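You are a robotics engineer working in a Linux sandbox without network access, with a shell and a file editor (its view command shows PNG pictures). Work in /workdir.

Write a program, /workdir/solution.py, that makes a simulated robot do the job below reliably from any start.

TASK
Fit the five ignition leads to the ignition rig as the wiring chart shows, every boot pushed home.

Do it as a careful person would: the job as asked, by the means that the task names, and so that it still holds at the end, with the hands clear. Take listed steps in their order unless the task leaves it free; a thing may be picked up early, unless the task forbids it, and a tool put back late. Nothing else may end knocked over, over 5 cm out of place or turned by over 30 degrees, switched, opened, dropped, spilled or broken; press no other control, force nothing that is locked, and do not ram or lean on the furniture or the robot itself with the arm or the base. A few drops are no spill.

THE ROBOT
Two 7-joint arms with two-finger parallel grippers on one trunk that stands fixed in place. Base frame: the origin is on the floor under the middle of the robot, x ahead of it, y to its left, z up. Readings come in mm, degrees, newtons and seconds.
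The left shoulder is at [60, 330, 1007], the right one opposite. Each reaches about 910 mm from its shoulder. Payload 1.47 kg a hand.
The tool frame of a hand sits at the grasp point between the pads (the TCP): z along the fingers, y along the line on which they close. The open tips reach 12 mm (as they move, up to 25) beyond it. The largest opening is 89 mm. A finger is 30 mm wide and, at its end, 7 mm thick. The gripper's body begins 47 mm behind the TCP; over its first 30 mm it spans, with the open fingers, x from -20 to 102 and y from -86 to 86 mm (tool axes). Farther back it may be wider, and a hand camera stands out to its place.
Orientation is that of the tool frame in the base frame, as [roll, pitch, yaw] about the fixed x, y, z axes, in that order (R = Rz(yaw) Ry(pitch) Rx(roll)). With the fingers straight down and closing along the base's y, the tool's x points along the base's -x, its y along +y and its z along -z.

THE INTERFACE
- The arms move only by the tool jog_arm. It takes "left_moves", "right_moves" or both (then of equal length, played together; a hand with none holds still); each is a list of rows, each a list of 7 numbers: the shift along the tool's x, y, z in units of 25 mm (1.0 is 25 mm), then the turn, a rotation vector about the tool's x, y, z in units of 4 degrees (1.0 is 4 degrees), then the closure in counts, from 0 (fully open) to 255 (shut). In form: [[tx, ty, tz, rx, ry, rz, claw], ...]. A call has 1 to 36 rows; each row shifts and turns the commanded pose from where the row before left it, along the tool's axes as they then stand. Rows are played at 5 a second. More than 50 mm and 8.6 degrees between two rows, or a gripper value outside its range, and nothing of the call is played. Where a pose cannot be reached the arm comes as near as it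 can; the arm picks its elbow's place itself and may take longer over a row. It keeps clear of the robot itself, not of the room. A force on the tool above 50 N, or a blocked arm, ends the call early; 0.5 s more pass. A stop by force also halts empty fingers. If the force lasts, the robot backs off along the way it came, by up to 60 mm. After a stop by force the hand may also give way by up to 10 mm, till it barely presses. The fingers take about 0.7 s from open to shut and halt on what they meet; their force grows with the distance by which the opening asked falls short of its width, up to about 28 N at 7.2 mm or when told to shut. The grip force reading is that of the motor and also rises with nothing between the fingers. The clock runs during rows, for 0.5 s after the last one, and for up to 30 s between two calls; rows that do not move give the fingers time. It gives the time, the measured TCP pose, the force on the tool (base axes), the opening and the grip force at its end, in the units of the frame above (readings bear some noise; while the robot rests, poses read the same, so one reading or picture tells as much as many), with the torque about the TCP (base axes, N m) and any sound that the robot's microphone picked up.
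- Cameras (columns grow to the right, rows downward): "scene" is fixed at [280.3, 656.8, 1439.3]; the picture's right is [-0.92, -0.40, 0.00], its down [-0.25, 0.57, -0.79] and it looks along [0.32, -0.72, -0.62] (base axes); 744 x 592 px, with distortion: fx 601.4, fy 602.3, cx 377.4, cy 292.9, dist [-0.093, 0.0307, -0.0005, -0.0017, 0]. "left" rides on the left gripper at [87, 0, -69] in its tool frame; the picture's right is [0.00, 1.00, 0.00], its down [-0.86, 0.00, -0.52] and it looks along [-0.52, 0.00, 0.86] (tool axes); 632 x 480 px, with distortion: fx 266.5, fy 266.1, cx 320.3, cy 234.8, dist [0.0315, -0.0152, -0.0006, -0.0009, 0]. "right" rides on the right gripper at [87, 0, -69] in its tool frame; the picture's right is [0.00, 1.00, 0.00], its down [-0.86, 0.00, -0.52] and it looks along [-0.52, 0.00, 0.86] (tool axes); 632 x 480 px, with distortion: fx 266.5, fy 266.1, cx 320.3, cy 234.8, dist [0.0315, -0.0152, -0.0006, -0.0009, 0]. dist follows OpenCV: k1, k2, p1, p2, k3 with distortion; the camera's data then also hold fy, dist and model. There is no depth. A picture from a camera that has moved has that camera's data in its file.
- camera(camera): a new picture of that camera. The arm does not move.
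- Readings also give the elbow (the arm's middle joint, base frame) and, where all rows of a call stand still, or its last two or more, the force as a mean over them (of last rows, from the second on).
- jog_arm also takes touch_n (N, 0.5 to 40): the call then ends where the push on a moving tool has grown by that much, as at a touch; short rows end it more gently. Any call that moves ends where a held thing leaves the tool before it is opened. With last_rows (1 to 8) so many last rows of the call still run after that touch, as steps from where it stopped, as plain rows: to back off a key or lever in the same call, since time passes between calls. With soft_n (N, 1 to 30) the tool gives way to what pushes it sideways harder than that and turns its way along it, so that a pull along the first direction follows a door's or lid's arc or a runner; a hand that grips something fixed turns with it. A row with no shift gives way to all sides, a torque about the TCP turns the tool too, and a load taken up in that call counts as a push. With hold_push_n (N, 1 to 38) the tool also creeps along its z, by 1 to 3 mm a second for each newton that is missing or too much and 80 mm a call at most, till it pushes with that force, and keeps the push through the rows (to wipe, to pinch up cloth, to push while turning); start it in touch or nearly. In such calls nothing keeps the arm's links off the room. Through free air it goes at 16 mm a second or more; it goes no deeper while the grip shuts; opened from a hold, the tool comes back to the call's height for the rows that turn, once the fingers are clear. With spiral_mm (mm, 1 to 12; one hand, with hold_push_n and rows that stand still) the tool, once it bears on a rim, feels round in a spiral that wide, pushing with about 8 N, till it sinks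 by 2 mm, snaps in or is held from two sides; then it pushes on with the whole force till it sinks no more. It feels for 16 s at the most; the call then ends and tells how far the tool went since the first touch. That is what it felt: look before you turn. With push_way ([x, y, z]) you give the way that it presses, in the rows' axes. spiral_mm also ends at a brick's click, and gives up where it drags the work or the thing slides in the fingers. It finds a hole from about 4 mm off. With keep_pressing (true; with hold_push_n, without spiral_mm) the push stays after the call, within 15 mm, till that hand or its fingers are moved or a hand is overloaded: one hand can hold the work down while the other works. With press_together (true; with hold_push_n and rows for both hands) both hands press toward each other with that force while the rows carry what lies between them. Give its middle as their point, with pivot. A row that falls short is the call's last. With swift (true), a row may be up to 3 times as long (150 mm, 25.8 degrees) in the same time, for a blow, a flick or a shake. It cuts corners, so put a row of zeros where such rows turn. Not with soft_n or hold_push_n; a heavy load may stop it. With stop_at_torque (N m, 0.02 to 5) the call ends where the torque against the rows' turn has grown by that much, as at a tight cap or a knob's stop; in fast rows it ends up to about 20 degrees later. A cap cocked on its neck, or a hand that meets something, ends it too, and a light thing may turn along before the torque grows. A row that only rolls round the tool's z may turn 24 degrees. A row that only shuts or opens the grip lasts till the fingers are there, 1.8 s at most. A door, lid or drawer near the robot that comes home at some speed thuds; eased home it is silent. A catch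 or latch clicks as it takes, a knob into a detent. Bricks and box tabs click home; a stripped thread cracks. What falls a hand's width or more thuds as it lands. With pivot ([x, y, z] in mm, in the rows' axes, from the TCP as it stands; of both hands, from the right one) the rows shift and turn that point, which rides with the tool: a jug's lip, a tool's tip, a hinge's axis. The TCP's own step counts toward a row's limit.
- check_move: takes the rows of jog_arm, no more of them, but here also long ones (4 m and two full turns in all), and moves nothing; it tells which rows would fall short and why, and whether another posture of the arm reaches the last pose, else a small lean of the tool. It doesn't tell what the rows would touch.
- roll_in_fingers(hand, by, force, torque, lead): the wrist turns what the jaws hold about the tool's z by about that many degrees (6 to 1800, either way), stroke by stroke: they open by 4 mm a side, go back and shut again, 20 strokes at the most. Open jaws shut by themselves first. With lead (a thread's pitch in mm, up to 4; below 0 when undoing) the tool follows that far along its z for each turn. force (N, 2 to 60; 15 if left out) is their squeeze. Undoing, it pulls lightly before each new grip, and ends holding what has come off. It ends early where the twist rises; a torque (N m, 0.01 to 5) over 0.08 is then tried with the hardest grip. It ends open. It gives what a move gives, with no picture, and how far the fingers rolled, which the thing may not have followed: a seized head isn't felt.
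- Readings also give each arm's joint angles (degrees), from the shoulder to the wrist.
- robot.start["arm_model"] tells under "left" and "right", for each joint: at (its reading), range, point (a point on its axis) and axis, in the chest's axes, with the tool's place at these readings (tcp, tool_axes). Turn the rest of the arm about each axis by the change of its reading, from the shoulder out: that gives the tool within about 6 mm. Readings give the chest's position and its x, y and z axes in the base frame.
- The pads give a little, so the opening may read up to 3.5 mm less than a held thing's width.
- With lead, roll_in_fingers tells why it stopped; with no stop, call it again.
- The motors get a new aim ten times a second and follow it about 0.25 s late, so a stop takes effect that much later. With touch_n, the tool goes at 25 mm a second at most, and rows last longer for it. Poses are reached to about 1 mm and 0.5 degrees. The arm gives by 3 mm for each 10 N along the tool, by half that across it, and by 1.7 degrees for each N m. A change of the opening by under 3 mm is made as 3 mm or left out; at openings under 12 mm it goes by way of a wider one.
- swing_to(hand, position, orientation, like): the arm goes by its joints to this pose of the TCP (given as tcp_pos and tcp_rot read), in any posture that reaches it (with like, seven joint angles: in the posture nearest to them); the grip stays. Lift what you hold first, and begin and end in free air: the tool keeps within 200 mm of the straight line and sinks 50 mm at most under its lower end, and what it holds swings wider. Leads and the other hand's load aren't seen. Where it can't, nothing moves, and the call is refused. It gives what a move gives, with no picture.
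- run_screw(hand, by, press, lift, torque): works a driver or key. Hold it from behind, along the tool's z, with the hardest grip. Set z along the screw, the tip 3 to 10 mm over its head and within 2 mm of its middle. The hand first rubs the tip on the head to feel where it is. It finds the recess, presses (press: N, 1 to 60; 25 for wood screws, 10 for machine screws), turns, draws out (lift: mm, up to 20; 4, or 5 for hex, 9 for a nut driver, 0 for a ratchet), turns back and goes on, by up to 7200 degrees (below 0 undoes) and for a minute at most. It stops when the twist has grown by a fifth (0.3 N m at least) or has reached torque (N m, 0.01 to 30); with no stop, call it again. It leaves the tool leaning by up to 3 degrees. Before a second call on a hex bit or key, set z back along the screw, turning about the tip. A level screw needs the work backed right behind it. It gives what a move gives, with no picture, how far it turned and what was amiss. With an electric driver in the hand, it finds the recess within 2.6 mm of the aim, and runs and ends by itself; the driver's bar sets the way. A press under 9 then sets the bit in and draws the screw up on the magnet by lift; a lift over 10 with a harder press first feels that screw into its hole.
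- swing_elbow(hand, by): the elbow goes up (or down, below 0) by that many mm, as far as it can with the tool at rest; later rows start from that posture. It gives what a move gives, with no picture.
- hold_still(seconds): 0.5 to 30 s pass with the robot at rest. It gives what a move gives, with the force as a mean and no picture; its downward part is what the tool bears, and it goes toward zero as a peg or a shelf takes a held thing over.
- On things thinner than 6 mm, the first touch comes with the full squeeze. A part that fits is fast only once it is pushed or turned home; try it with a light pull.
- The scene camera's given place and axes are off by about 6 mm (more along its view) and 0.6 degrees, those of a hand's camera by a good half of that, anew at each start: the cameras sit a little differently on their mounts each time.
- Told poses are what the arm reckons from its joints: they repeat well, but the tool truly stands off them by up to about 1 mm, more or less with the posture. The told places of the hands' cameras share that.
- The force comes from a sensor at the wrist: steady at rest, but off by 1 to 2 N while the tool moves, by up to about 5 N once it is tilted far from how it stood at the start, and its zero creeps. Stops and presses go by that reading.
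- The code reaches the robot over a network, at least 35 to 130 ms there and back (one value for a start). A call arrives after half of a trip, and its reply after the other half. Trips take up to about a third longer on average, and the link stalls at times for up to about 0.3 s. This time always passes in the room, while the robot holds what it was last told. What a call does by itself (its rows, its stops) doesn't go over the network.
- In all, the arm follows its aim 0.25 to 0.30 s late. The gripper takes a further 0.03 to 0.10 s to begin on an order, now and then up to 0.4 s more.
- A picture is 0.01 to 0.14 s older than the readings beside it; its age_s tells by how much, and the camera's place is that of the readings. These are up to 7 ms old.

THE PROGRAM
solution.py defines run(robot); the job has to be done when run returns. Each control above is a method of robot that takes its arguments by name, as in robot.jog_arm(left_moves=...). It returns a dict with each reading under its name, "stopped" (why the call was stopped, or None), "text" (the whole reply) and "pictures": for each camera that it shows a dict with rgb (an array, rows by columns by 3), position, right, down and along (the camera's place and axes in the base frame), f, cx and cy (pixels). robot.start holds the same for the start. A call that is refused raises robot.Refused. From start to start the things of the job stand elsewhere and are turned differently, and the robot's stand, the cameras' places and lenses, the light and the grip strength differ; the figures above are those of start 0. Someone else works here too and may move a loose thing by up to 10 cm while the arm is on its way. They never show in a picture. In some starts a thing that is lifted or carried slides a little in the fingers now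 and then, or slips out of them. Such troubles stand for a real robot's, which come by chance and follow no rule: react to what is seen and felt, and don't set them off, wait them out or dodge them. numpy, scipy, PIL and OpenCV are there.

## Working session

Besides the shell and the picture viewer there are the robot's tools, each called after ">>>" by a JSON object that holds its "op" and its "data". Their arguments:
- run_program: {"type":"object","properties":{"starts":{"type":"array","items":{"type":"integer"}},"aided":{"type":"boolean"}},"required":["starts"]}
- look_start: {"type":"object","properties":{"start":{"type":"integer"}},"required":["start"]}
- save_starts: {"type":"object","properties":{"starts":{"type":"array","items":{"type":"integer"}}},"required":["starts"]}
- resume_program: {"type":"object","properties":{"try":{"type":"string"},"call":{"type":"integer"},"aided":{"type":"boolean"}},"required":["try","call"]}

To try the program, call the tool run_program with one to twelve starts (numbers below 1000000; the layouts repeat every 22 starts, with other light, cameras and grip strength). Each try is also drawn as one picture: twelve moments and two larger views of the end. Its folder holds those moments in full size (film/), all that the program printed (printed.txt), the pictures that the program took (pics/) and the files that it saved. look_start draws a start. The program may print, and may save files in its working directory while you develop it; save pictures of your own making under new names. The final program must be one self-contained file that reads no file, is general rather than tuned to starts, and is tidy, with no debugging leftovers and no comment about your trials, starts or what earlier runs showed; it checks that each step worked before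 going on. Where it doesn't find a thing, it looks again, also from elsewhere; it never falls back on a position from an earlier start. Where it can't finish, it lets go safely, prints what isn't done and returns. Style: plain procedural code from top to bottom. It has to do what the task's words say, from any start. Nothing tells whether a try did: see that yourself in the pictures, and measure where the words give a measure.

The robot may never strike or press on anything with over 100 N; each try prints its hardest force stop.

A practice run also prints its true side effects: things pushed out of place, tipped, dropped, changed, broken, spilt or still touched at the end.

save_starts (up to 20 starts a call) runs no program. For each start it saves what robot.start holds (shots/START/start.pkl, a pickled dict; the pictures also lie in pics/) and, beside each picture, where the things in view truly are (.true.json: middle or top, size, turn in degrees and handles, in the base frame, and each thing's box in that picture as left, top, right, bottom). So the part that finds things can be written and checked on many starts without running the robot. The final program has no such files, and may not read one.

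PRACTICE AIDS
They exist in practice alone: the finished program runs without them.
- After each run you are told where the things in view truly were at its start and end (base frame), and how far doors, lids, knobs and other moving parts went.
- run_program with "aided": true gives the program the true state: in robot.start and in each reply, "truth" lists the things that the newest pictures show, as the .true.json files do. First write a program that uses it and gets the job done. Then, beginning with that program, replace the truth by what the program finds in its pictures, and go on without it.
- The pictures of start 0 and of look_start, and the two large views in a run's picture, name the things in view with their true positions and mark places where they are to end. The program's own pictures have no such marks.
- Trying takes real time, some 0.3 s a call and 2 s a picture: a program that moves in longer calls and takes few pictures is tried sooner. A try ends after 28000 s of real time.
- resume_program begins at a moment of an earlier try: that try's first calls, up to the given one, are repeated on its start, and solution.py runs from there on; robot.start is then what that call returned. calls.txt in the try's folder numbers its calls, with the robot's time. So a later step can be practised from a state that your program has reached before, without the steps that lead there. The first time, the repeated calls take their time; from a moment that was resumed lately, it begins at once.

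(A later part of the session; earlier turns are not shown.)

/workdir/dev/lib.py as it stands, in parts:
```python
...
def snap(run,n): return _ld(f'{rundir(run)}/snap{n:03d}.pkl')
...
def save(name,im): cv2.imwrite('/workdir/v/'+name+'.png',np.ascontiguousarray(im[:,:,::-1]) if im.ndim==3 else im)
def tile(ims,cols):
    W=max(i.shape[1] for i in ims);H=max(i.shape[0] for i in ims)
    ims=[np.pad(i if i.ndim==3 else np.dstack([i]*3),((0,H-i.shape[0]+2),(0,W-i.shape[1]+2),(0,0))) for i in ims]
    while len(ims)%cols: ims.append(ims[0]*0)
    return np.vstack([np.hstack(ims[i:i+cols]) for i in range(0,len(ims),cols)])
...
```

View /workdir/runs/016_start66/film.png

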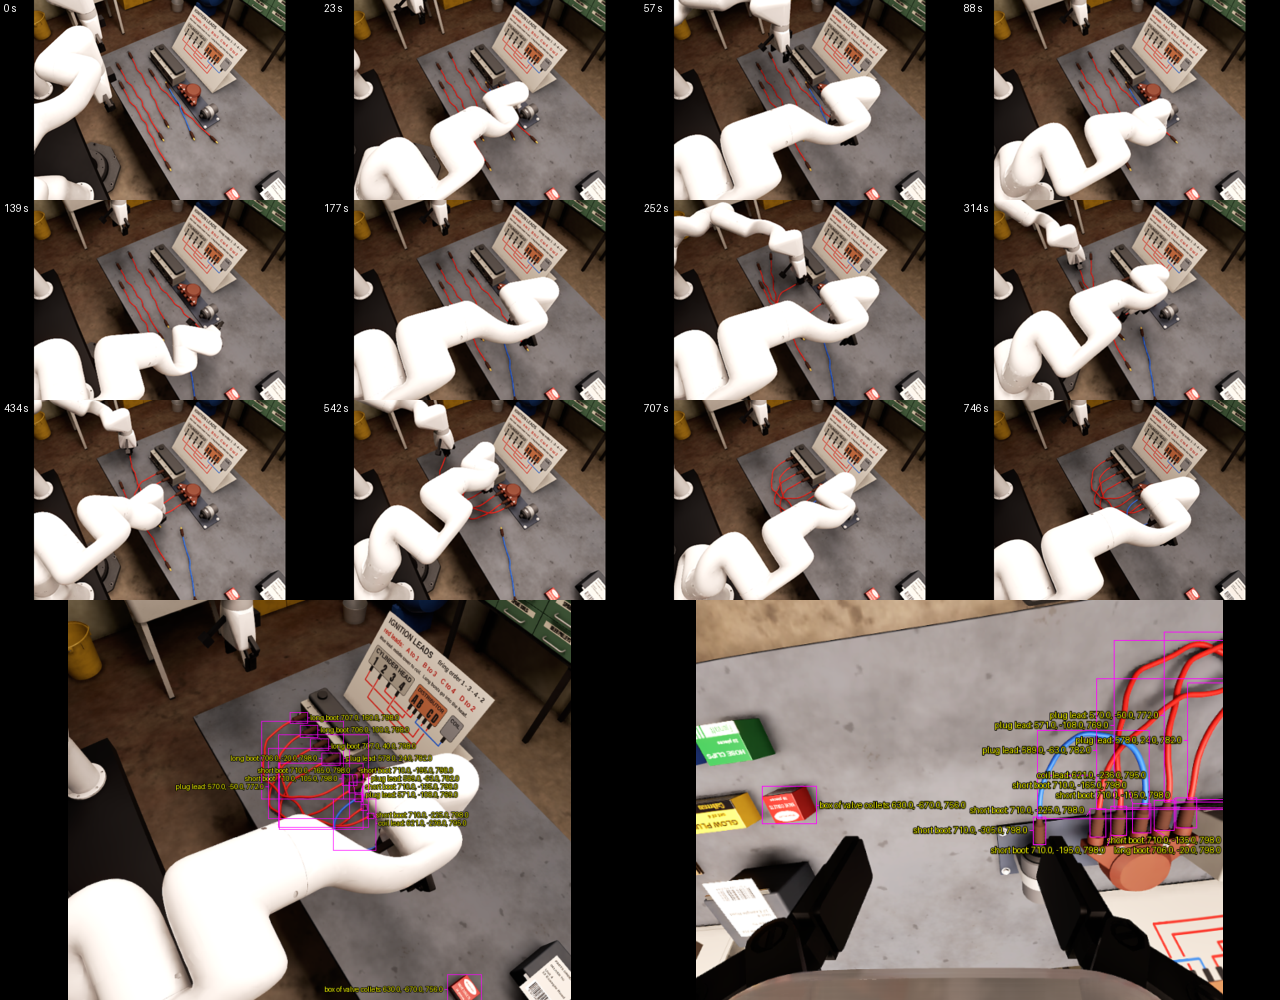

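```bash
cd /workdir && awk '/^STEP blue middle coil 1 t 734.9/,/^STEP blue middle coil 0 t 854/' runs/016_start67/log.txt | cut -c1-200
```

```text
STEP blue middle coil 1 t 734.9
   LEAD blue bur 0 ('r', [-248.0, -196.0], -114)
  #465 742.5 aim_at_boot R [-180.  -203.3   83.3] [-114.1   -7.9  -26.2] F [-0.2 -0.8 -0.7] w 88.8 J [ -6  16   0 111  16  76 -78]  
  #466 pic 87 right ['aim_at_boot', 'pick']
  #467 745.3 hover R [-243.5 -185.7   27.6] [-113.9   -0.3   -0.1] F [ 0.2 -0.7 -0.4] w 88.8 J [  1  -5   4 149   1  36 -63]  
  #468 pic 88 right ['hover', 'aim_at_boot']
   TRUTH quality 0.62 8.0 est [-248.1 -195.7  -50.1] -115.4 -14.0 err(along,across,z) [ 0.4  0.1 -0.8] yaw -54.0 tilt 83
   GRASP right 8.0 along -10.0 turn 0.0 lean 0.0 roll 0.0 depth 6.5
  #469 747.9 close_on R [-243.9 -187.4   -4.8] [-115.     0.4    0.3] F [-0.2 -0.8 -0.1] w 22.8 J [  0   0   4 150  -1  30 -60]  
  #470 751.3 close_on R [-243.7 -187.   -32.6] [-115.5   -0.     0. ] F [-0.  -0.8  0.5] w 22.8 J [  0   6   4 150  -1  24 -60] row 12 (right hand): the force on the tool changed by as much as was ask
  #471 752.0 close_on R [-243.8 -187.5  -31.8] [-115.5   -0.     0. ] F [-0.3 -0.7 -0.2] w 22.8 J [  0   5   4 150  -1  24 -60]  
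  #472 753.6 set_opening R [-243.8 -187.5  -31.9] [-115.5   -0.     0. ] F [-0.2 -0.6 -0.2] w 15.5 J [  0   5   4 150  -1  24 -60]  
  #473 758.6 fit_blue R [-243.7 -186.9   63.7] [-115.5    0.1    0. ] F [-0.3 -0.7 -0.7] w 15.5 J [  1 -10   4 147   1  43 -61]  
  #474 766.2 fit_blue R [ -84.  -165.1   63.4] [-0.1 -0.1  0. ] F [-0.1 -0.5 -0.6] w 15.5 J [  -2   18    8  112   -3   50 -172]  
  #475 767.6 insert R [ -43.  -139.6   64. ] [0.4 0.2 0.1] F [-0.  -0.9 -0.6] w 15.5 J [   0   26    9  101   -4   54 -170]  
  #476 770.8 insert R [ -43. -140.   18.] [-0.1 -0.3 -0. ] F [-0.  -0.8 -0.4] w 0.0 J [   0   30    8  102   -6   48 -169] row 13 (right hand): the held thing left the tool; the commanded pose is now 
SETBACK the lead slipped out of the right hand
  #477 771.5 withdraw L [-124.5  441.   190.6] [ 7.9 -8.1  0. ] F [ 0.1 -0.  -0.3] w 88.8 J [ -20    9   22  102   -2   78 -170]  
  #478 772.9 withdraw R [ -42.3 -139.9   46.3] [-0.1 -0.2  0. ] F [-0.2 -0.7 -0.8] w 0.0 J [   0   28    9  101   -5   52 -169]  
  #479 774.9 withdraw R [-124.5 -241.7  190.5] [-7.9 -8.2  0. ] F [-0.1 -0.8 -0.6] w 88.8 J [  -9    9    6  101    0   78 -175]  
  #480 777.1 survey L [-123.1  220.2  190.8] [ 7.9 -8.1  0. ] F [-0.1 -0.1 -0.4] w 88.8 J [  -2   20   31   89   -6   80 -143]  
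  #481 pic 89 left ['survey', 'next_step']
  #482 779.4 survey L [-126.1  441.7  190.6] [ 8.4 -8.   0. ] F [-0.1 -0.2 -0.6] w 88.8 J [ -20    9   22  102   -2   78 -170]  
  #483 pic 90 left ['survey', 'next_step']
  #484 781.7 survey R [-123.7  -20.5  190.3] [-8.3 -7.7  0. ] F [-0.  -0.8 -0.6] w 88.8 J [   6   16   16   93    0   78 -150]  
  #485 pic 91 right ['survey', 'next_step']
  #486 784.1 survey R [-123.3 -241.2  191.1] [-7.8 -8.2  0. ] F [-0.  -0.6 -0.5] w 88.8 J [ -10    9    7  101    0   78 -175]  
  #487 pic 92 right ['survey', 'next_step']
   OUT 4 0.0
   OUT C -1.0
   OUT 3 -0.5
   OUT B -1.0
   OUT 2 -0.5
   OUT D -0.25
   OUT 1 0.5
   OUT A -1.25
   OUT middle -2.25
STEP blue middle coil 1 t 784.1
   UNPLUG middle
  #488 789.6 take_seated R [-21.    0.7  88.8] [-0.  -0.  -0.3] F [-0.1 -0.9 -0.5] w 19.5 J [  11   35   12   82   -8   64 -155]  
   GRASP right 8.0 along -11.0 turn 0.0 lean 0.0 roll 0.0 depth 6.5
  #489 791.4 close_on R [-21.3   0.1  47.2] [-0.1 -0.2  0.3] F [ 0.2 -0.8 -0.3] w 19.5 J [  11   38   12   85   -8   58 -155]  
  #490 794.7 close_on R [-20.9  -0.2  20.6] [-0.   0.4 -0.1] F [-0.1 -0.8  0.4] w 19.5 J [  11   40   12   86   -9   55 -154] row 12 (right hand): the force on the tool changed by as much as was asked
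  #491 795.5 close_on R [-20.7  -0.3  21.7] [-0.   0.4 -0.1] F [ 0.2 -0.9 -0.1] w 19.5 J [  11   40   12   86   -9   55 -154]  
  #492 796.7 set_opening R [-20.8  -0.3  21.5] [-0.   0.4 -0.1] F [-0.2 -1.  -0.2] w 14.9 J [  11   40   12   86   -9   55 -154]  
  #493 801.5 put_away R [-48.9  -0.3  21.7] [-0.   0.2 -0.1] F [ 0.3 -1.  -0.3] w 14.9 J [  11   35   12   94   -9   52 -153]  ['heard: pop']
  #494 804.3 carry_to R [-48.4  -0.4  65.5] [-0.   0.3 -0.1] F [-0.2 -0.7 -0.7] w 14.9 J [  10   31   13   92   -8   57 -154]  
  #495 812.1 carry_to R [-166.2 -128.    65.8] [-57.8  -0.   -0.2] F [-0.2 -0.7 -0.9] w 14.9 J [   6    5    5  129   -1   46 -111]  
  #496 816.7 carry_to R [-230.3 -198.4   65.7] [-89.6  -0.2  -0.2] F [-0.  -0.8 -0.6] w 14.9 J [  2  -8   1 144   0  44 -88]  
  #497 821.0 carry_to R [-231.  -224.4  -11. ] [-90.1  -0.2  -0.3] F [-0.2 -0.9 -0.7] w 14.9 J [  0   4  -1 147   1  29 -92]  
  #498 822.8 lay_down R [-230.2 -224.5  -29.3] [-90.   -0.2  -0.2] F [-0.  -1.3 -0.5] w 14.9 J [  0   7  -1 148   1  26 -92]  
  #499 823.8 set_opening R [-229.5 -224.5  -29.2] [-89.9  -0.2  -0.2] F [-0.2  0.8  1.6] w 19.1 J [  0   7  -1 148   1  26 -92]  
  #500 824.6 withdraw L [-124.5  440.1  190.6] [ 8.3 -8.   0. ] F [-0.  -0.2 -0.7] w 88.8 J [ -20    9   22  102   -2   78 -169]  
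  #501 826.0 withdraw R [-230.7 -224.9   -1.4] [-89.9  -0.2  -0.2] F [-0.2 -0.8 -0.8] w 18.8 J [  0   2  -1 147   0  31 -92]  
  #502 827.8 withdraw R [-230.7 -224.2   60.4] [-90.   -0.2  -0.2] F [-0.3 -0.7 -0.5] w 18.5 J [  0  -7  -1 144   0  43 -92]  
  #503 831.1 withdraw R [-124.  -240.4  190.6] [-8.  -7.5 -0.2] F [-0.  -1.  -0.8] w 88.8 J [   0    8   -4  102    1   77 -176]  ['heard: thud, thud, thud']
  #504 833.4 survey L [-126.   220.2  190.3] [ 7.9 -8.   0.1] F [ 0.1 -0.  -0.5] w 88.8 J [  -2   19   30   90   -5   79 -143]  
  #505 pic 93 left ['survey', 'next_step']
  #506 835.7 survey L [-122.9  441.1  190.7] [ 8. -8.  0.] F [-0.  -0.5 -0.6] w 88.8 J [ -20    9   21  101   -2   78 -170]  
  #507 pic 94 left ['survey', 'next_step']
  #508 838.0 survey R [-124.8  -20.4  191. ] [-8.1 -8.1  0.1] F [-0.1 -1.3 -0.5] w 88.8 J [  14   15    7   93    2   79 -152]  
  #509 pic 95 right ['survey', 'next_step']
  #510 840.3 survey R [-122.9 -241.6  190.4] [-8.2 -8.1  0.1] F [ 0.1 -0.9 -0.5] w 88.8 J [  -2    9   -2  101    1   78 -176]  
  #511 pic 96 right ['survey', 'next_step']
   OUT 4 0.0
   OUT C -0.25
   OUT 3 -0.25
   OUT B -0.75
   OUT 2 -0.5
   OUT D -0.5
   OUT 1 0.5
   OUT A -1.0
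   OUT middle None
STEP blue middle coil 0 t 840.3
SETBACK the blue lead cannot be taken
  #512 844.1 withdraw L [-124.5  441.2  190.5] [ 8. -8.  0.] F [ 0.2 -0.3 -0.4] w 88.8 J [ -20    9   21  102   -2   78 -170]  
  #513 844.9 withdraw R [-124.2 -240.2  190.6] [-8.2 -8.1  0.1] F [ 0.2 -1.  -0.6] w 88.8 J [  -2    9   -2  101    1   78 -176]  
  #514 847.1 survey L [-125.1  219.4  190.7] [ 7.9 -8.   0.1] F [ 0.1 -0.4 -0.6] w 88.8 J [  -2   20   30   90   -5   80 -143]  
  #515 pic 97 left ['survey', 'next_step']
  #516 849.4 survey L [-124.4  441.1  189.6] [ 8.1 -8.  -0.1] F [ 0.4 -0.3 -0.6] w 88.8 J [ -19    9   21  102   -2   78 -170]  
  #517 pic 98 left ['survey', 'next_step']
  #518 851.7 survey R [-124.4  -20.9  189.7] [-8.1 -7.9 -0.4] F [-0.  -1.2 -0.4] w 88.8 J [   8   16   14   93    0   79 -150]  
  #519 pic 99 right ['survey', 'next_step']
  #520 854.0 survey R [-124.2 -241.3  190.1] [-8.1 -8.1  0.1] F [ 0.1 -0.8 -0.3] w 88.8 J [  -8    9    5  101    0   78 -175]  
  #521 pic 100 right ['survey', 'next_step']
   OUT 4 -0.25
   OUT C 0.0
   OUT 3 -0.5
   OUT B -0.25
   OUT 2 -0.75
   OUT D 0.25
   OUT 1 0.25
   OUT A -0.5
STEP blue middle coil 0 t 854.0
```

```bash
cd /workdir && cat dev/surveys.py dev/lib.py
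```

```text
from lib import *
run=sys.argv[1]; want=[int(a) for a in sys.argv[2:]]
fs=[f for f in sorted(glob.glob(rundir(run)+'/snap*.pkl')) if 'survey' in pickle.load(open(f,'rb'))['tag']]
ims=[]
for k in range(len(fs)//4):
    if want and k not in want: continue
    vs=[lib_ld(f)['view'] for f in fs[4*k:4*k+4]]
    ims.append(upright(rgb_map(vs),'step %d'%k,0.55))
save('m1',tile(ims,3))
import sys,glob,pickle,os,time
sys.path.insert(0,'/workdir/dev')
import numpy as np,cv2
np.set_printoptions(precision=2,suppress=True,linewidth=170)
for _f in sorted(glob.glob('/workdir/src/[a-y]_*.py')):
    exec(compile(open(_f).read(),_f,'exec'),globals())
def trace(*a,**k): pass
def log(*a): pass
def log_truth(*a,**k): pass
def rundir(run): return sorted(glob.glob(f'/workdir/runs/{run}'))[-1]
def snap(run,n): return _ld(f'{rundir(run)}/snap{n:03d}.pkl')
def _ld(f):
    r=pickle.load(open(f,'rb')); r['picture']['rgb']=cv2.imdecode(r['picture']['rgb'],1); r['file']=f
    if r['rig'] is None: r['rig']=(np.array([640.,-65,798]),0.)
    if np.ndim(r['rig'][1])==0: r['rig']=(r['rig'][0],turn_about_z(r['rig'][1]))
    v=r['view']=view_of(r['picture'],r['error'],r['rig']); v.shares=colour_shares(v.rgb,bench_colour(v))
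    t=r.get('truth'); r['things']=(t['things'] if isinstance(t,dict) else t) or []
    for t in r['things']:
        if 'centre' in t: t['c']=relative(r['rig'],(np.array(t['centre'],float),np.eye(3)))[0]
    return r
def snaps(run,tag=''):
    return [_ld(f) for f in sorted(glob.glob(rundir(run)+'/snap*.pkl')) if tag in pickle.load(open(f,'rb'))['tag']]
def save(name,im): cv2.imwrite('/workdir/v/'+name+'.png',np.ascontiguousarray(im[:,:,::-1]) if im.ndim==3 else im)
def tile(ims,cols):
    W=max(i.shape[1] for i in ims);H=max(i.shape[0] for i in ims)
    ims=[np.pad(i if i.ndim==3 else np.dstack([i]*3),((0,H-i.shape[0]+2),(0,W-i.shape[1]+2),(0,0))) for i in ims]
    while len(ims)%cols: ims.append(ims[0]*0)
    return np.vstack([np.hstack(ims[i:i+cols]) for i in range(0,len(ims),cols)])
def layout_dir(L):
    return [d for d in sorted(glob.glob(f'/workdir/runs/*_start{44+L}')) if os.path.basename(d)[:3] in ('009','010','011')][0].split('/')[-1]
def truth_boots(ss):
    return list({tuple(t['centre']):t for s in ss for t in s['things'] if 'boot' in t['name']}.values())
def rgb_map(views):
    P=grid(MAP_X,MAP_Y,[MAP_HEIGHT]); best=np.full(P.shape[:2],1e9); im=np.zeros(P.shape,np.uint8)
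    for v in views:
        d=np.where(in_picture(v,P,2),length(P-v.place),2e9); m=d<best; best[m]=d[m]
        im[m]=np.clip(sample(v.rgb,project(v,P))[m]/bench_colour(v)*170,0,255)
    return im
def px(p): return (int(round(p[1]-MAP_Y[0])),int(round(p[0]-MAP_X[0])))
PAL=[(0,255,0),(255,255,0),(0,255,255),(255,0,255),(255,255,255),(0,0,0),(255,140,0),(120,0,255),(0,120,0),(0,0,120)]
def draw_leads(im,leads):
    for l,c in zip(leads,PAL*2):
        cv2.polylines(im,[np.array([px(p) for p in l.path])],False,c,2)
        for b in l.ends.values(): cv2.line(im,px(tail_of(b)),px(point_on(b,b.kind.tip)),c,3); cv2.circle(im,px(b.centre),5 if b.kind==LONG else 3,c,-1)
    return im
def upright(im,text='',sc=1.0):
    im=cv2.resize(np.ascontiguousarray(im[::-1,::-1]),None,fx=sc,fy=sc,interpolation=cv2.INTER_AREA if sc<1 else cv2.INTER_CUBIC)
    cv2.putText(im,text,(5,18),0,0.55,(0,255,0),2); return im
lib_ld=_ld
```

```bash
cd /workdir && cat > dev/pics.py <<'E'
from lib import *
run=sys.argv[1]; ims=[]
for n in sys.argv[2:]:
    im=snap(run,int(n))['view'].rgb.copy(); cv2.putText(im,n,(5,18),0,0.6,(0,255,0),2); ims.append(im)
save('m1',tile(ims,2 if len(ims)<=4 else 3))
E
python dev/pics.py 016_start67 87 88 91 92; awk '/^STEP red 1 A 0 t 494.5/,/^STEP red 1 A 0 t 747/' runs/016_start75/log.txt | grep -v survey | cut -c1-190 | sed -E 's/J \[[^]]*\]//g' | tail -n +28 | head -150
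```

```text
  #321 541.2 insert R [-42.5  60.4  61.9] [-0.2  0.   0. ] F [-0.2 -0.  -0.3] w 14.8   
  #322 544.3 insert R [-43.5  60.   19.1] [0.3 0.  0. ] F [-0.3 -0.  -0.2] w 14.8   
  #323 pic 58 right ['log_held', 'insert']
   HELD before right assumed [-9.7  0.  17.6] 0.0 true-assumed [-0.  -0.4  0.8] yaw 90.0 tilt 90
  #324 546.4 insert R [-37.7  60.4  16.4] [-0.3 -0.1  0. ] F [-0.4 -0.2 -0.3] w 14.8   
  #325 548.8 push_home R [-30.5  60.2  17.2] [-0.2 -0.   0. ] F [-0.8 -0.   0.1] w 14.8  row 9 (right hand): the force on the tool changed by as much as
      push 1.7 [-0.4  0.2  0.4]
  #326 549.7 push_home R [-30.4  60.3  17.4] [-0.2 -0.2 -0.1] F [-4.9 -1.3  1.8] w 14.8   
      push 1.8 [-4.5 -1.1  2.1]
  #327 550.6 push_home R [-30.2  60.4  17.6] [-0.2 -0.4 -0.1] F [-7.2 -1.7  2.5] w 14.8   
      push 1.9 [-6.8 -1.5  2.8]
  #328 551.5 push_home R [-27.4  60.1  18.2] [-0.2 -0.4 -0.2] F [-7.9 -2.3  2.5] w 14.8   
      push 4.7 [-7.5 -2.1  2.8]
  #329 552.4 push_home R [-25.6  60.1  18.5] [-0.2 -0.3 -0.1] F [-5.9 -1.7  2.1] w 14.8   
      push 6.5 [-5.5 -1.5  2.4]
  #330 553.3 push_home R [-24.8  60.   18.4] [-0.3 -0.6 -0.2] F [-9.6 -3.3  2.4] w 14.8   
      push 7.2 [-9.2 -3.1  2.7]
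  #331 554.1 push_home R [-24.3  60.   18.5] [-0.2 -0.7 -0.3] F [-12.7  -3.9   3.4] w 14.8   
      push 7.7 [-12.3  -3.7   3.7]
  #332 555.0 push_home R [-23.8  60.1  18.6] [-0.1 -0.9 -0.3] F [-14.4  -3.7   2.4] w 14.8   
      push 8.2 [-14.   -3.5   2.7]
  #333 555.9 push_home R [-23.6  60.1  18.7] [ 0.  -1.2 -0.3] F [-15.8  -2.9   1.5] w 14.8   
      push 8.3 [-15.4  -2.7   1.8]
  #334 556.8 push_home R [-23.1  60.   19. ] [ 0.1 -1.3 -0.4] F [-19.2  -4.1   2.8] w 14.8   
      push 8.7 [-18.8  -3.9   3.1]
  #335 557.7 push_home R [-22.4  60.2  18.8] [ 0.  -1.5 -0.5] F [-22.5  -5.6   4. ] w 14.8   
      push 9.4 [-22.1  -5.4   4.3]
  #336 558.6 push_home R [-18.8  59.8  18.8] [ 0.1 -1.4 -0.2] F [-17.2  -2.3   0.7] w 14.8   ['heard: snap']
      push 13.0 [-16.8  -2.1   1. ]
  #337 559.5 push_home R [-18.7  59.7  18.6] [ 0.2 -1.1 -0.1] F [-7.2  2.1 -4.6] w 14.8   
  #338 560.4 push_home R [-18.8  59.7  18.6] [ 0.1 -0.9  0. ] F [-5.9  1.  -3.9] w 14.8   
  #339 561.4 push_home R [-18.8  59.7  18.5] [ 0.1 -0.8  0. ] F [-7.2  0.9 -2.4] w 14.8   
  #340 562.2 push_home R [-18.9  59.7  18.4] [ 0.1 -0.6  0. ] F [-2.8  1.9 -4. ] w 14.8   
   INSERT A 0.0 [ 0.8 -0.3  0.8] [-2.8  1.9 -4. ]
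  #341 564.0 set_opening R [-18.9  60.   18.6] [ 0.1 -0.5  0.1] F [-0.2  1.3  0. ] w 19.1   
  #342 565.5 withdraw R [-15.1  57.8  49.4] [ 0.1  0.1 -0.2] F [-0.2 -0.   0. ] w 19.4   
  #343 568.4 withdraw R [-125.7 -240.9  189.7] [-8.  -8.1  0.2] F [-0.   0.1 -0.5] w 88.9   
  #344 570.9 insert L [-55.6 325.5  62.4] [0.1 0.2 0. ] F [ 0.7  0.3 -0.5] w 11.5   
  #345 574.0 insert L [-55.6 325.8  17.9] [-0.3 -0.2 -0.2] F [ 0.5 -0.3 -0.6] w 16.6   
  #346 pic 59 left ['log_held', 'insert']
   HELD before left assumed [-11.3   0.   17.6] 0.0 true-assumed [ 1.5  0.  -1.4] yaw -77.0 tilt 96
  #347 576.0 insert L [-49.  324.8  17.3] [0.2 0.1 0.5] F [ 0.1 -0.2 -0.6] w 16.6   
  #348 578.7 push_home L [-43.1 324.6  16.7] [0.2 0.1 0.5] F [ 0.1 -0.2 -0.5] w 16.6  row 9 (left hand): the force on the tool changed by as much as was
      push 1.2 [0.  0.  0.1]
  #349 579.6 push_home L [-43.1 324.8  17.1] [ 0.1 -0.1  0.5] F [-3.4 -0.4 -0.1] w 16.6   
      push 1.2 [-3.5 -0.2  0.5]
  #350 580.5 push_home L [-43.  324.8  16.9] [ 0.1 -0.2  0.5] F [-9.7  0.4  3.2] w 16.6   
      push 1.3 [-9.8  0.6  3.8]
  #351 581.4 push_home L [-42.9 324.8  16.8] [ 0.1 -0.4  0.6] F [-14.6   1.    3.5] w 16.6   
      push 1.3 [-14.7   1.2   4.1]
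  #352 582.3 push_home L [-42.9 324.7  16.6] [ 0.1 -0.4  0.5] F [-5.6 -0.4 -1.4] w 16.6   
  #353 583.2 push_home L [-43.  324.9  16.8] [ 0.1 -0.3  0.4] F [-2.4 -1.2 -2.1] w 16.6   
   MISSED 1 0.0
  #354 pic 60 left ['log_held', 'insert']
   HELD missed left assumed [-11.3   0.   17.6] 0.0 true-assumed [ 1.1 -0.3 -1.6] yaw -76.0 tilt 96
  #355 585.5 insert L [-46.9 325.   19.8] [ 0.2 -0.1  0. ] F [ 1.  -0.1 -0.8] w 16.6   
  #356 587.2 insert L [-49.1 325.4  14.5] [-0.3  0.6 -0.3] F [ 0.6  0.  -0.6] w 16.6   
  #357 589.7 push_home L [-42.5 324.9  14.1] [-0.4  0.4 -0.3] F [-2.7 -0.5 -0.8] w 16.6   
      push 1.9 [-3.3 -0.5 -0.2]
  #358 590.6 push_home L [-40.6 325.   12.7] [-0.4  0.2 -0.3] F [-5.   0.5 -1.5] w 16.6   
      push 3.8 [-5.6  0.5 -0.9]
  #359 591.5 push_home L [-39.  325.3  12.4] [-0.4  0.2 -0.3] F [-2.1 -1.5 -3.9] w 16.6   
      push 5.4 [-2.7 -1.5 -3.3]
  #360 592.4 push_home L [-37.9 324.9  12.3] [-0.3 -0.  -0.2] F [-8.7  0.7 -0.1] w 16.6   
      push 6.4 [-9.3  0.7  0.5]
  #361 593.3 push_home L [-37.3 325.2  12.4] [-0.4 -0.1 -0.2] F [-10.5   0.5   0.8] w 16.6   
      push 7.0 [-11.1   0.5   1.4]
  #362 594.2 push_home L [-36.6 325.1  12.5] [-0.5 -0.3 -0.2] F [-14.    0.5   2.2] w 16.6   
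      push 7.6 [-14.6   0.5   2.8]
  #363 595.1 push_home L [-36.1 325.2  12.9] [-0.4 -0.4 -0.1] F [-18.    1.7   4.2] w 16.6   
      push 8.1 [-18.6   1.7   4.8]
  #364 596.0 push_home L [-35.6 325.2  13.1] [-0.5 -0.7 -0.1] F [-19.6   1.6   3. ] w 16.6   
      push 8.5 [-20.2   1.6   3.6]
  #365 596.9 push_home L [-34.8 325.   13.2] [-0.5 -1.  -0.1] F [-24.1   2.6   5.2] w 16.6   
      push 9.2 [-24.7   2.6   5.8]
  #366 597.8 push_home L [-34.  325.1  13.4] [-0.5 -1.4 -0.1] F [-24.3   1.7   4. ] w 16.6   
      push 9.9 [-24.9   1.7   4.6]
  #367 598.7 push_home L [-33.3 325.1  13.7] [-0.6 -1.8 -0.1] F [-26.2   1.1   2.5] w 16.6   
      push 10.4 [-26.8   1.1   3.1]
  #368 599.6 push_home L [-32.5 325.3  14. ] [-0.6 -2.1 -0.1] F [-28.6   0.4   1.6] w 16.6   
      push 11.1 [-29.2   0.4   2.2]
  #369 600.5 push_home L [-31.7 325.   14.2] [-0.4 -2.4  0.2] F [-30.7   1.8   2.9] w 16.6   
      push 11.8 [-31.3   1.8   3.5]
  #370 601.4 push_home L [-30.8 325.   14.3] [-0.4 -2.7  0.2] F [-33.1   2.    3.9] w 16.6   
      push 12.6 [-33.7   2.    4.5]
  #371 602.3 push_home L [-29.8 325.   14.6] [-0.4 -3.   0.1] F [-34.7   1.6   2.6] w 16.6   
      push 13.5 [-35.3   1.6   3.2]
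  #372 603.2 push_home L [-29.1 324.9  14.6] [-0.5 -3.2  0.1] F [-35.1   0.9   1.8] w 16.6   
      push 14.2 [-35.7   0.9   2.4]
  #373 604.1 push_home L [-28.4 325.   14.9] [-0.5 -3.4  0.2] F [-40.2   2.    3.6] w 16.6   
      push 14.8 [-40.8   2.    4.2]
  #374 605.0 push_home L [-27.5 325.1  15. ] [-0.5 -3.6  0.1] F [-41.8   1.3   2.4] w 16.6   
      push 15.6 [-42.4   1.3   3. ]
  #375 606.0 push_home L [-27.3 325.2  15.2] [-0.5 -2.7 -0.1] F [-20.2  -0.8  -5.5] w 16.6   
  #376 606.9 push_home L [-27.4 325.3  15.4] [-0.5 -2.  -0.2] F [-9.9 -2.8 -8.5] w 16.6   
  #377 607.8 push_home L [-27.5 325.3  15.4] [-0.4 -1.8 -0.1] F [-7.6 -1.9 -6.3] w 16.6   
  #378 608.7 push_home L [-27.5 325.2  15.4] [-0.4 -1.6 -0.1] F [-6.5 -1.6 -5. ] w 16.6   
   MISSED 1 -3.0
  #379 pic 61 left ['log_held', 'insert']
   HELD missed left assumed [-11.3   0.   17.6] 0.0 true-assumed [ 1.2 -0.4 -1.2] yaw -85.0 tilt 92
  #380 613.0 insert L [-44.  326.6  18.3] [0.2 1.7 0. ] F [ 0.8 -0.1 -0.5] w 16.6   
  #381 614.9 insert L [-49.9 324.4  20.3] [0.2 0.3 0. ] F [ 0.8 -0.1 -0.3] w 16.6   
  #382 617.3 push_home L [-43.2 324.4  20.3] [0.1 0.3 0. ] F [ 0.  -0.3 -0.4] w 16.6  row 9 (left hand): the force on the tool changed by as much as was
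      push 1.2 [-0.8 -0.2 -0.1]
  #383 618.2 push_home L [-43.1 324.5  20.3] [0.  0.2 0. ] F [-5.6  1.   2. ] w 16.6   
      push 1.3 [-6.4  1.1  2.3]
  #384 619.1 push_home L [-43.  324.4  20.3] [ 0.  -0.2  0.1] F [-8.5  0.2  1.5] w 16.6   
      push 1.3 [-9.3  0.3  1.8]
  #385 620.0 push_home L [-43.  324.3  20.3] [ 0.  -0.3  0.1] F [-13.9   1.1   3.7] w 16.6   
      push 1.2 [-14.7   1.2   4. ]
  #386 621.1 push_home L [-43.  324.3  20.1] [ 0.  -0.3  0. ] F [-4.9  0.4 -1.3] w 16.6   
  #387 622.0 push_home L [-43.  324.5  20.5] [-0.1 -0.1  0. ] F [-2.2 -0.5 -2.1] w 16.6   
   MISSED 1 3.0
  #388 pic 62 left ['log_held', 'insert']
   HELD missed left assumed [-11.3   0.   17.6] 0.0 true-assumed [1.1 0.2 0.2] yaw -89.0 tilt 91
  #389 624.3 insert L [-47.5 325.6  22. ] [0.  0.3 0. ] F [ 0.5 -0.2 -0.5] w 16.6   
  #390 626.4 insert L [-49.2 325.2  11.4] [0.  0.3 0. ] F [ 0.4 -0.1 -0.3] w 16.6   
  #391 628.9 push_home L [-43.1 325.2  10.9] [0.  0.2 0. ] F [ 0.1  0.2 -0.2] w 16.6  row 9 (left hand): the force on the tool changed by as much as was
      push 1.3 [-0.3  0.3  0.1]
  #392 629.8 push_home L [-43.1 325.2  11. ] [0.1 0.1 0.1] F [-5.2  0.9  2. ] w 16.6   
      push 1.2 [-5.6  1.   2.3]
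  #393 630.7 push_home L [-43.  325.2  11.1] [ 0.  -0.2  0.1] F [-8.6  0.7  2.3] w 16.6   
      push 1.3 [-9.   0.8  2.6]
  #394 631.6 push_home L [-42.9 325.1  11.1] [ 0.  -0.4  0.1] F [-13.9   1.6   4.3] w 16.6   
      push 1.3 [-14.3   1.7   4.6]
  #395 632.7 push_home L [-42.9 325.2  11. ] [ 0.  -0.3  0. ] F [-4.9  0.2 -1. ] w 16.6   
  #396 633.6 push_home L [-43.  325.4  11.2] [-0.1 -0.1  0. ] F [-2.3 -0.6 -1.9] w 16.6   
   MISSED 1 -6.0
  #397 pic 63 left ['log_held', 'insert']
   HELD missed left assumed [-11.3   0.   17.6] 0.0 true-assumed [ 1.1  0.3 -0.1] yaw -89.0 tilt 91
  #398 635.9 insert L [-47.4 325.4  13.4] [0.  0.3 0. ] F [ 0.6 -0.3 -0.3] w 16.6   
  #399 638.0 insert L [-49.4 324.8  23.3] [ 0.1 -0.2 -0.2] F [ 0.5 -0.1 -0.4] w 16.6   
  #400 640.4 push_home L [-42.8 325.1  24. ] [ 0.  -0.2 -0.2] F [ 0.5 -0.2 -0.3] w 16.6  row 9 (left hand): the force on the tool changed by as much as 
      push 1.5 [ 0.  -0.1  0.1]
  #401 641.3 push_home L [-42.8 324.9  24. ] [ 0.1 -0.4 -0.1] F [-5.2  1.   1.9] w 16.6   
      push 1.4 [-5.7  1.1  2.3]
  #402 642.2 push_home L [-42.7 324.9  23.9] [ 0.  -0.5 -0.1] F [-9.8  0.7  3.6] w 16.6   
      push 1.5 [-10.3   0.8   4. ]
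  #403 643.1 push_home L [-42.7 324.9  24. ] [ 0.  -0.7 -0.1] F [-14.9   1.2   4.1] w 16.6   
      push 1.4 [-15.4   1.3   4.5]
  #404 644.0 push_home L [-42.7 324.9  23.9] [ 0.  -0.7 -0.1] F [-5.4  0.3 -1.4] w 16.6   
  #405 644.9 push_home L [-42.7 325.1  24.3] [ 0.  -0.6 -0.2] F [-2.3 -0.9 -2.1] w 16.6   
   MISSED 1 6.0
  #406 pic 64 left ['log_held', 'insert']
   HELD missed left assumed [-11.3   0.   17.6] 0.0 true-assumed [ 1.3 -0.3 -0.1] yaw -90.0 tilt 90
  #407 647.1 insert L [-47.4 325.7  24.8] [0.  0.3 0.2] F [ 0.7  0.  -0.6] w 16.6   
SETBACK the boot did not go into socket 1
  #408 650.1 put_away L [-59.3 325.2  25.1] [0.  0.4 0.1] F [ 0.8  0.  -0.6] w 16.6   
  #409 652.8 carry_to L [-59.8 325.5  63.2] [0.  0.4 0.2] F [ 0.6 -0.1 -0.5] w 16.6   
  #410 660.7 carry_to L [-228.   286.8   62.3] [89.   0.2 -0.2] F [ 0.6  0.1 -0.3] w 16.9   
```

View /workdir/v/m1.png

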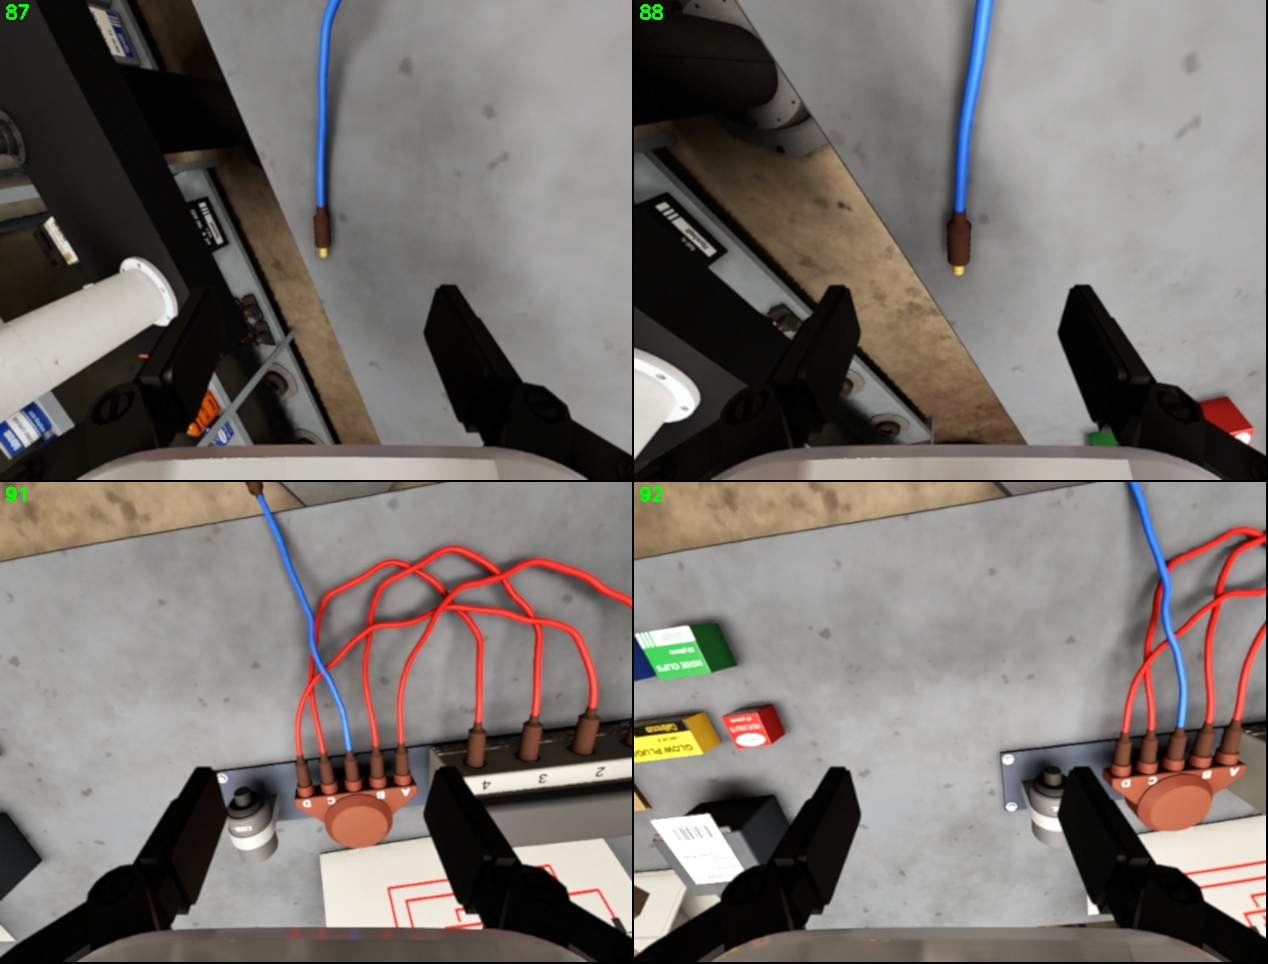

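```bash
cd /workdir && for s in 68 69 70 71 72 73 74 76 77; do echo == $s; grep -E "^STEP|SETBACK|SHIFT|INSERT|MISSED|UNPLUG|REFUSED|REPUSH|TAUT.*False" runs/016_start$s/log.txt | grep -vE "INSERT [^ ]+ 0.0" | cut -c1-110; done
```

```text
== 68
STEP red 4 C 0 t 67.3
   SHIFT 1.9 right red 8.0 [-96.  -64.  -51.2] -> [-210.   -50.   -59.2] -113 24
STEP red 4 C 0 t 123.8
   SHIFT 3.2 right blue 8.0 [-72.  178.  -51.2] -> [-240.  -450.   -59.2] -110 19
SETBACK the lead slipped out of the right hand
STEP red 4 C 0 t 162.7
   MISSED 4 0.0
   MISSED 4 -3.0
   MISSED 4 3.0
SETBACK stopped in row 20 (left hand): the force on the tool passed its limit at 51 N (the readings are from a
STEP red 4 C 1 t 334.7
STEP red 3 B 0 t 417.2
STEP red 2 D 0 t 525.4
STEP red 1 A 0 t 634.3
STEP blue middle coil 0 t 748.4
   SHIFT 2.0 right blue 8.0 [ -98.  -150.   -51.2] -> [-210.  -450.   -59.2] -105 11
STEP blue middle coil 0 t 806.1
SETBACK the lead slipped out of the right hand
STEP blue middle coil 0 t 843.9
STEP blue middle coil 1 t 915.1
== 69
STEP red 4 C 0 t 70.3
   MISSED 4 0.0
   MISSED 4 -3.0
   INSERT 4 3.0 [2.  0.3 0.6] [-3.7  0.1 -2.5]
STEP red 3 B 0 t 208.8
STEP red 2 D 0 t 315.2
SETBACK the lead slipped out of the right hand
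STEP red 2 D 0 t 389.5
   REPUSH D 2.25
STEP red 1 A 0 t 543.0
STEP blue middle coil 0 t 649.2
   SHIFT 2.3 right blue 8.0 [ -50.  -236.   -51.2] -> [-240.  -450.   -59.2] -115 55
STEP blue middle coil 0 t 709.3
STEP blue middle coil 1 t 782.3
   MISSED coil 0.0
   INSERT coil -3.0 [ 3.4  0.7 -2. ] [-2.5  1.2 -3.6]
== 70
STEP red 4 C 0 t 76.1
   MISSED 4 0.0
   MISSED 4 -3.0
   INSERT 4 3.0 [1.6 0.3 0.9] [-2.5 -1.8 -2.5]
STEP red 3 B 0 t 215.4
   SHIFT 2.4 right red 3.5 [ -74.6 -100.6  -55.7] -> [-108.2 -102.4  -59.2] -85 34
STEP red 3 B 0 t 263.0
   MISSED 3 0.0
   MISSED 3 -3.0
   INSERT 3 3.0 [2.1 0.3 0.8] [-2.7 -0.5 -2.8]
STEP red 2 D 0 t 399.0
   MISSED 2 0.0
   MISSED 2 -3.0
   INSERT 2 3.0 [ 1.6 -0.2  0.8] [-3.3 -2.4 -6. ]
STEP red 1 A 0 t 538.5
   MISSED 1 0.0
   MISSED 1 -3.0
   INSERT 1 3.0 [ 0.7 -0.1  1. ] [-1.7 -0.8 -4.5]
STEP blue middle coil 0 t 670.9
   SHIFT 2.9 right blue 8.0 [ -52.  -192.   -51.2] -> [-240.  -450.   -59.2] -113 54
STEP blue middle coil 0 t 733.1
STEP blue middle coil 1 t 808.1
   MISSED coil 0.0
   INSERT coil -3.0 [ 3.4  0.1 -2.1] [-2.6  0.6 -4. ]
== 71
STEP red 4 C 0 t 72.1
   SHIFT 1.7 right blue 8.0 [ -88.  -218.   -51.2] -> [-220.  -450.   -59.2] -111 22
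STEP red 4 C 0 t 133.7
STEP red 3 B 0 t 251.3
   MISSED 3 0.0
   MISSED 3 -3.0
   INSERT 3 3.0 [1.1 0.2 1.2] [-4.6  0.2 -4.1]
STEP red 2 D 0 t 379.5
   SHIFT 6.7 left red 3.5 [-134.5  258.7  -55.7] -> [-212.4  313.2  -59.2] 103 71
STEP red 2 D 0 t 430.6
   SHIFT 9.0 left red 9.0 [-224.   438.   -50.2] -> [-80.  460.  -59.2] 75 37
STEP red 2 D 0 t 484.5
STEP red 1 A 0 t 594.1
STEP blue middle coil 0 t 709.4
STEP blue middle coil 1 t 777.8
   MISSED coil 0.0
   MISSED coil -3.0
   MISSED coil 3.0
   MISSED coil -6.0
   MISSED coil 6.0
SETBACK the boot did not go into socket coil
STEP blue middle coil 1 t 927.4
   MISSED coil 0.0
SETBACK an arm fell short of its goal
STEP blue middle coil 1 t 1022.2
   MISSED coil 0.0
   INSERT coil -3.0 [ 3.1  0.5 -1.1] [-4.3  1.6 -3.7]
== 72
STEP red 4 C 0 t 69.7
   MISSED C 0.0
   MISSED C -3.0
SETBACK an arm fell short of its goal
STEP red 4 C 0 t 240.3
   MISSED C 0.0
   MISSED C -3.0
   MISSED C 3.0
   INSERT C -6.0 [ 1.7 -0.4 -1.5] [-8.1  2.8 -7.8]
   MISSED 4 0.0
   MISSED 4 -3.0
   MISSED 4 3.0
   MISSED 4 -6.0
   MISSED 4 6.0
SETBACK the boot did not go into socket 4
STEP red 4 C 1 t 462.7
STEP red 3 B 0 t 550.2
   SHIFT 4.7 right blue 8.0 [ -32.  -160.   -51.2] -> [-240.  -430.   -59.2] -113 62
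SETBACK the lead slipped out of the right hand
STEP red 3 B 0 t 591.6
   MISSED B 0.0
   MISSED B -3.0
   MISSED B 3.0
   MISSED B -6.0
SETBACK an arm fell short of its goal
STEP red 3 B 0 t 761.8
   MISSED 3 0.0
   MISSED 3 -3.0
   INSERT 3 3.0 [ 2.5 -0.1  0.5] [-3.4 -0.9 -2.5]
STEP red 2 D 0 t 903.4
   MISSED D 0.0
   INSERT D -3.0 [ 2.3 -0.5 -1.1] [-4.   1.7 -5.4]
STEP red 1 A 0 t 1031.5
   SHIFT 13.9 right red 3.5 [-67.8  36.6 -55.7] -> [-182.4 -135.1  -59.2] -79 71
SETBACK the lead does not lie free
STEP red 1 A 0 t 1059.8
   SHIFT 4.6 right red 3.5 [-81.3  38.3 -55.7] -> [-184.    14.7  -59.2] -62 71
SETBACK the lead does not lie free
STEP red 1 A 0 t 1088.4
   SHIFT 4.9 right red 3.5 [-99.9  38.8 -55.7] -> [-156.    30.2  -59.2] -82 71
SETBACK the fingers missed the lead
STEP red 1 A 0 t 1121.2
STEP blue middle coil 0 t 1234.3
   SHIFT 3.9 right blue 8.0 [ -32.  -168.   -51.2] -> [-240.  -450.   -59.2] -113 62
STEP blue middle coil 0 t 1302.8
STEP blue middle coil 1 t 1378.2
   MISSED coil 0.0
   MISSED coil -3.0
   MISSED coil 3.0
SETBACK an arm fell short of its goal
STEP blue middle coil 1 t 1513.4
   MISSED coil 0.0
SETBACK an arm fell short of its goal
STEP blue middle coil 1 t 1615.4
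   MISSED coil 0.0
   MISSED coil -3.0
   MISSED coil 3.0
   MISSED coil -6.0
   MISSED coil 6.0
SETBACK an arm fell short of its goal
STEP blue middle coil 1 t 1762.0
   MISSED coil 0.0
   MISSED coil -3.0
   MISSED coil 3.0
SETBACK an arm fell short of its goal
STEP blue middle coil 1 t 1888.5
== 73
STEP red 4 C 0 t 71.5
   MISSED 4 0.0
   MISSED 4 -3.0
   INSERT 4 3.0 [0.5 0.6 1.3] [-2.   0.7 -0.8]
STEP red 3 B 0 t 215.2
STEP red 2 D 0 t 329.1
   SHIFT 1.8 right blue 8.0 [ -70.  -168.   -51.2] -> [-140.  -450.   -59.2] -89 50
STEP red 2 D 0 t 391.0
SETBACK the lead slipped out of the right hand
STEP red 2 D 0 t 467.8
STEP red 1 A 0 t 591.3
   MISSED 1 0.0
   MISSED 1 -3.0
   INSERT 1 3.0 [1.6 0.5 0.7] [-8.   0.3 -7. ]
STEP blue middle coil 0 t 739.1
STEP blue middle coil 1 t 810.0
   MISSED coil 0.0
   MISSED coil -3.0
   INSERT coil 3.0 [ 3.4 -0.4 -1.1] [-2.4 -0.2  0.4]
== 74
STEP red 4 C 0 t 62.3
   SHIFT 4.0 right blue 8.0 [-38.  -94.  -51.2] -> [-190.  -450.   -59.2] -102 68
STEP red 4 C 0 t 130.5
STEP red 3 B 0 t 247.7
STEP red 2 D 0 t 357.4
   MISSED 2 0.0
   MISSED 2 -3.0
   INSERT 2 3.0 [2.4 0.3 0.5] [-2.7 -2.3 -2.9]
STEP red 1 A 0 t 482.9
   MISSED 1 0.0
   MISSED 1 -3.0
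   INSERT 1 3.0 [2.1 0.5 0.8] [-4.2 -1.  -4.2]
STEP blue middle coil 0 t 615.7
STEP blue middle coil 1 t 683.3
   MISSED coil 0.0
   MISSED coil -3.0
   INSERT coil 3.0 [ 3.8  0.  -1.1] [-7.9 -0.3 -9.9]
== 76
STEP red 4 C 0 t 61.2
   SHIFT 2.7 right blue 8.0 [ -96.  -128.   -51.2] -> [-240.  -440.   -59.2] -111 -19
STEP red 4 C 0 t 123.4
   MISSED 4 0.0
   MISSED 4 -3.0
   MISSED 4 3.0
   MISSED 4 -6.0
   MISSED 4 6.0
SETBACK the boot did not go into socket 4
STEP red 4 C 1 t 307.0
   MISSED 4 0.0
   MISSED 4 -3.0
   MISSED 4 3.0
SETBACK an arm fell short of its goal
   REPUSH 4 1.5
SETBACK the fingers missed the lead
   REPUSH 4 -1.5
SETBACK the fingers missed the lead
STEP red 4 C 1 t 484.8
   MISSED 4 0.0
   MISSED 4 -3.0
   INSERT 4 3.0 [1.3 0.4 0.8] [-3.6 -0.8 -3.4]
STEP red 3 B 0 t 585.3
STEP red 2 D 0 t 690.8
   SHIFT 3.2 right red 3.5 [-64.  -33.5 -55.7] -> [-140.3  -61.8  -59.2] -63 36
SETBACK the fingers missed the lead
STEP red 2 D 0 t 722.1
   SHIFT 3.5 right red 3.5 [-79.4 -32.4 -55.7] -> [-147.7  -47.6  -59.2] -63 38
SETBACK the fingers missed the lead
STEP red 2 D 0 t 753.4
   SHIFT 3.7 right red 3.5 [-94.7 -31.5 -55.7] -> [-154.4  -33.1  -59.2] -63 41
SETBACK the fingers missed the lead
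STEP red 2 D 0 t 784.1
   SHIFT 3.9 right red 3.5 [-111.8  -29.7  -55.7] -> [-161.7  -18.8  -59.2] -63 47
STEP red 2 D 0 t 821.1
   SHIFT 3.9 right red 3.5 [-110.3  -29.2  -55.7] -> [-161.9  -18.9  -59.2] -63 48
SETBACK the fingers missed the lead
STEP red 2 D 0 t 851.9
   MISSED D 0.0
   MISSED D -3.0
   INSERT D 3.0 [0.8 0.2 0.2] [-5.7  3.7 -7.3]
STEP red 1 A 0 t 989.4
   SHIFT 11.4 left red 9.0 [-192.   286.   -50.2] -> [-240.   460.   -59.2] 102 12
STEP red 1 A 0 t 1044.6
   SHIFT 1.0 right blue 8.0 [-214.  -368.   -51.2] -> [-240.  -450.   -59.2] -101 -14
STEP red 1 A 0 t 1090.8
STEP blue middle coil 0 t 1203.3
STEP blue middle coil 1 t 1271.9
== 77
STEP red 4 C 0 t 66.4
STEP red 3 B 0 t 176.2
STEP red 2 D 0 t 280.1
STEP red 1 A 0 t 382.5
STEP blue middle coil 0 t 490.7
   SHIFT 4.0 right blue 8.0 [ -42.  -110.   -51.2] -> [-190.  -450.   -59.2] -104 52
SETBACK the lead slipped out of the right hand
STEP blue middle coil 0 t 548.9
STEP blue middle coil 1 t 618.7
   MISSED coil 0.0
SETBACK an arm fell short of its goal
STEP blue middle coil 1 t 712.9
   MISSED coil 0.0
   MISSED coil -3.0
   MISSED coil 3.0
   MISSED coil -6.0
   MISSED coil 6.0
SETBACK the boot did not go into socket coil
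STEP blue middle coil 1 t 856.8
   MISSED coil 0.0
SETBACK an arm fell short of its goal
STEP blue middle coil 1 t 948.2
   MISSED coil 0.0
SETBACK an arm fell short of its goal
STEP blue middle coil 1 t 1040.8
   MISSED coil 0.0
   MISSED coil -3.0
   MISSED coil 3.0
   MISSED coil -6.0
   MISSED coil 6.0
SETBACK the boot did not go into socket coil
STEP blue middle coil 1 t 1179.9
   UNPLUG middle
STEP blue middle coil 0 t 1235.3
   SHIFT 2.0 right blue 8.0 [-134.  -234.   -51.2] -> [ -50.  -450.   -59.2] -55 21
STEP blue middle coil 0 t 1290.4
   SHIFT 2.0 right blue 3.5 [-263.5 -273.9  -55.7] -> [-209.9 -237.2  -59.2] 122 30
STEP blue middle coil 0 t 1333.4
   MISSED middle 0.0
   MISSED middle -3.0
   INSERT middle 3.0 [ 0.6 -0.2  3.1] [-4.9  1.5 -5.9]
STEP blue middle coil 1 t 1429.2
```

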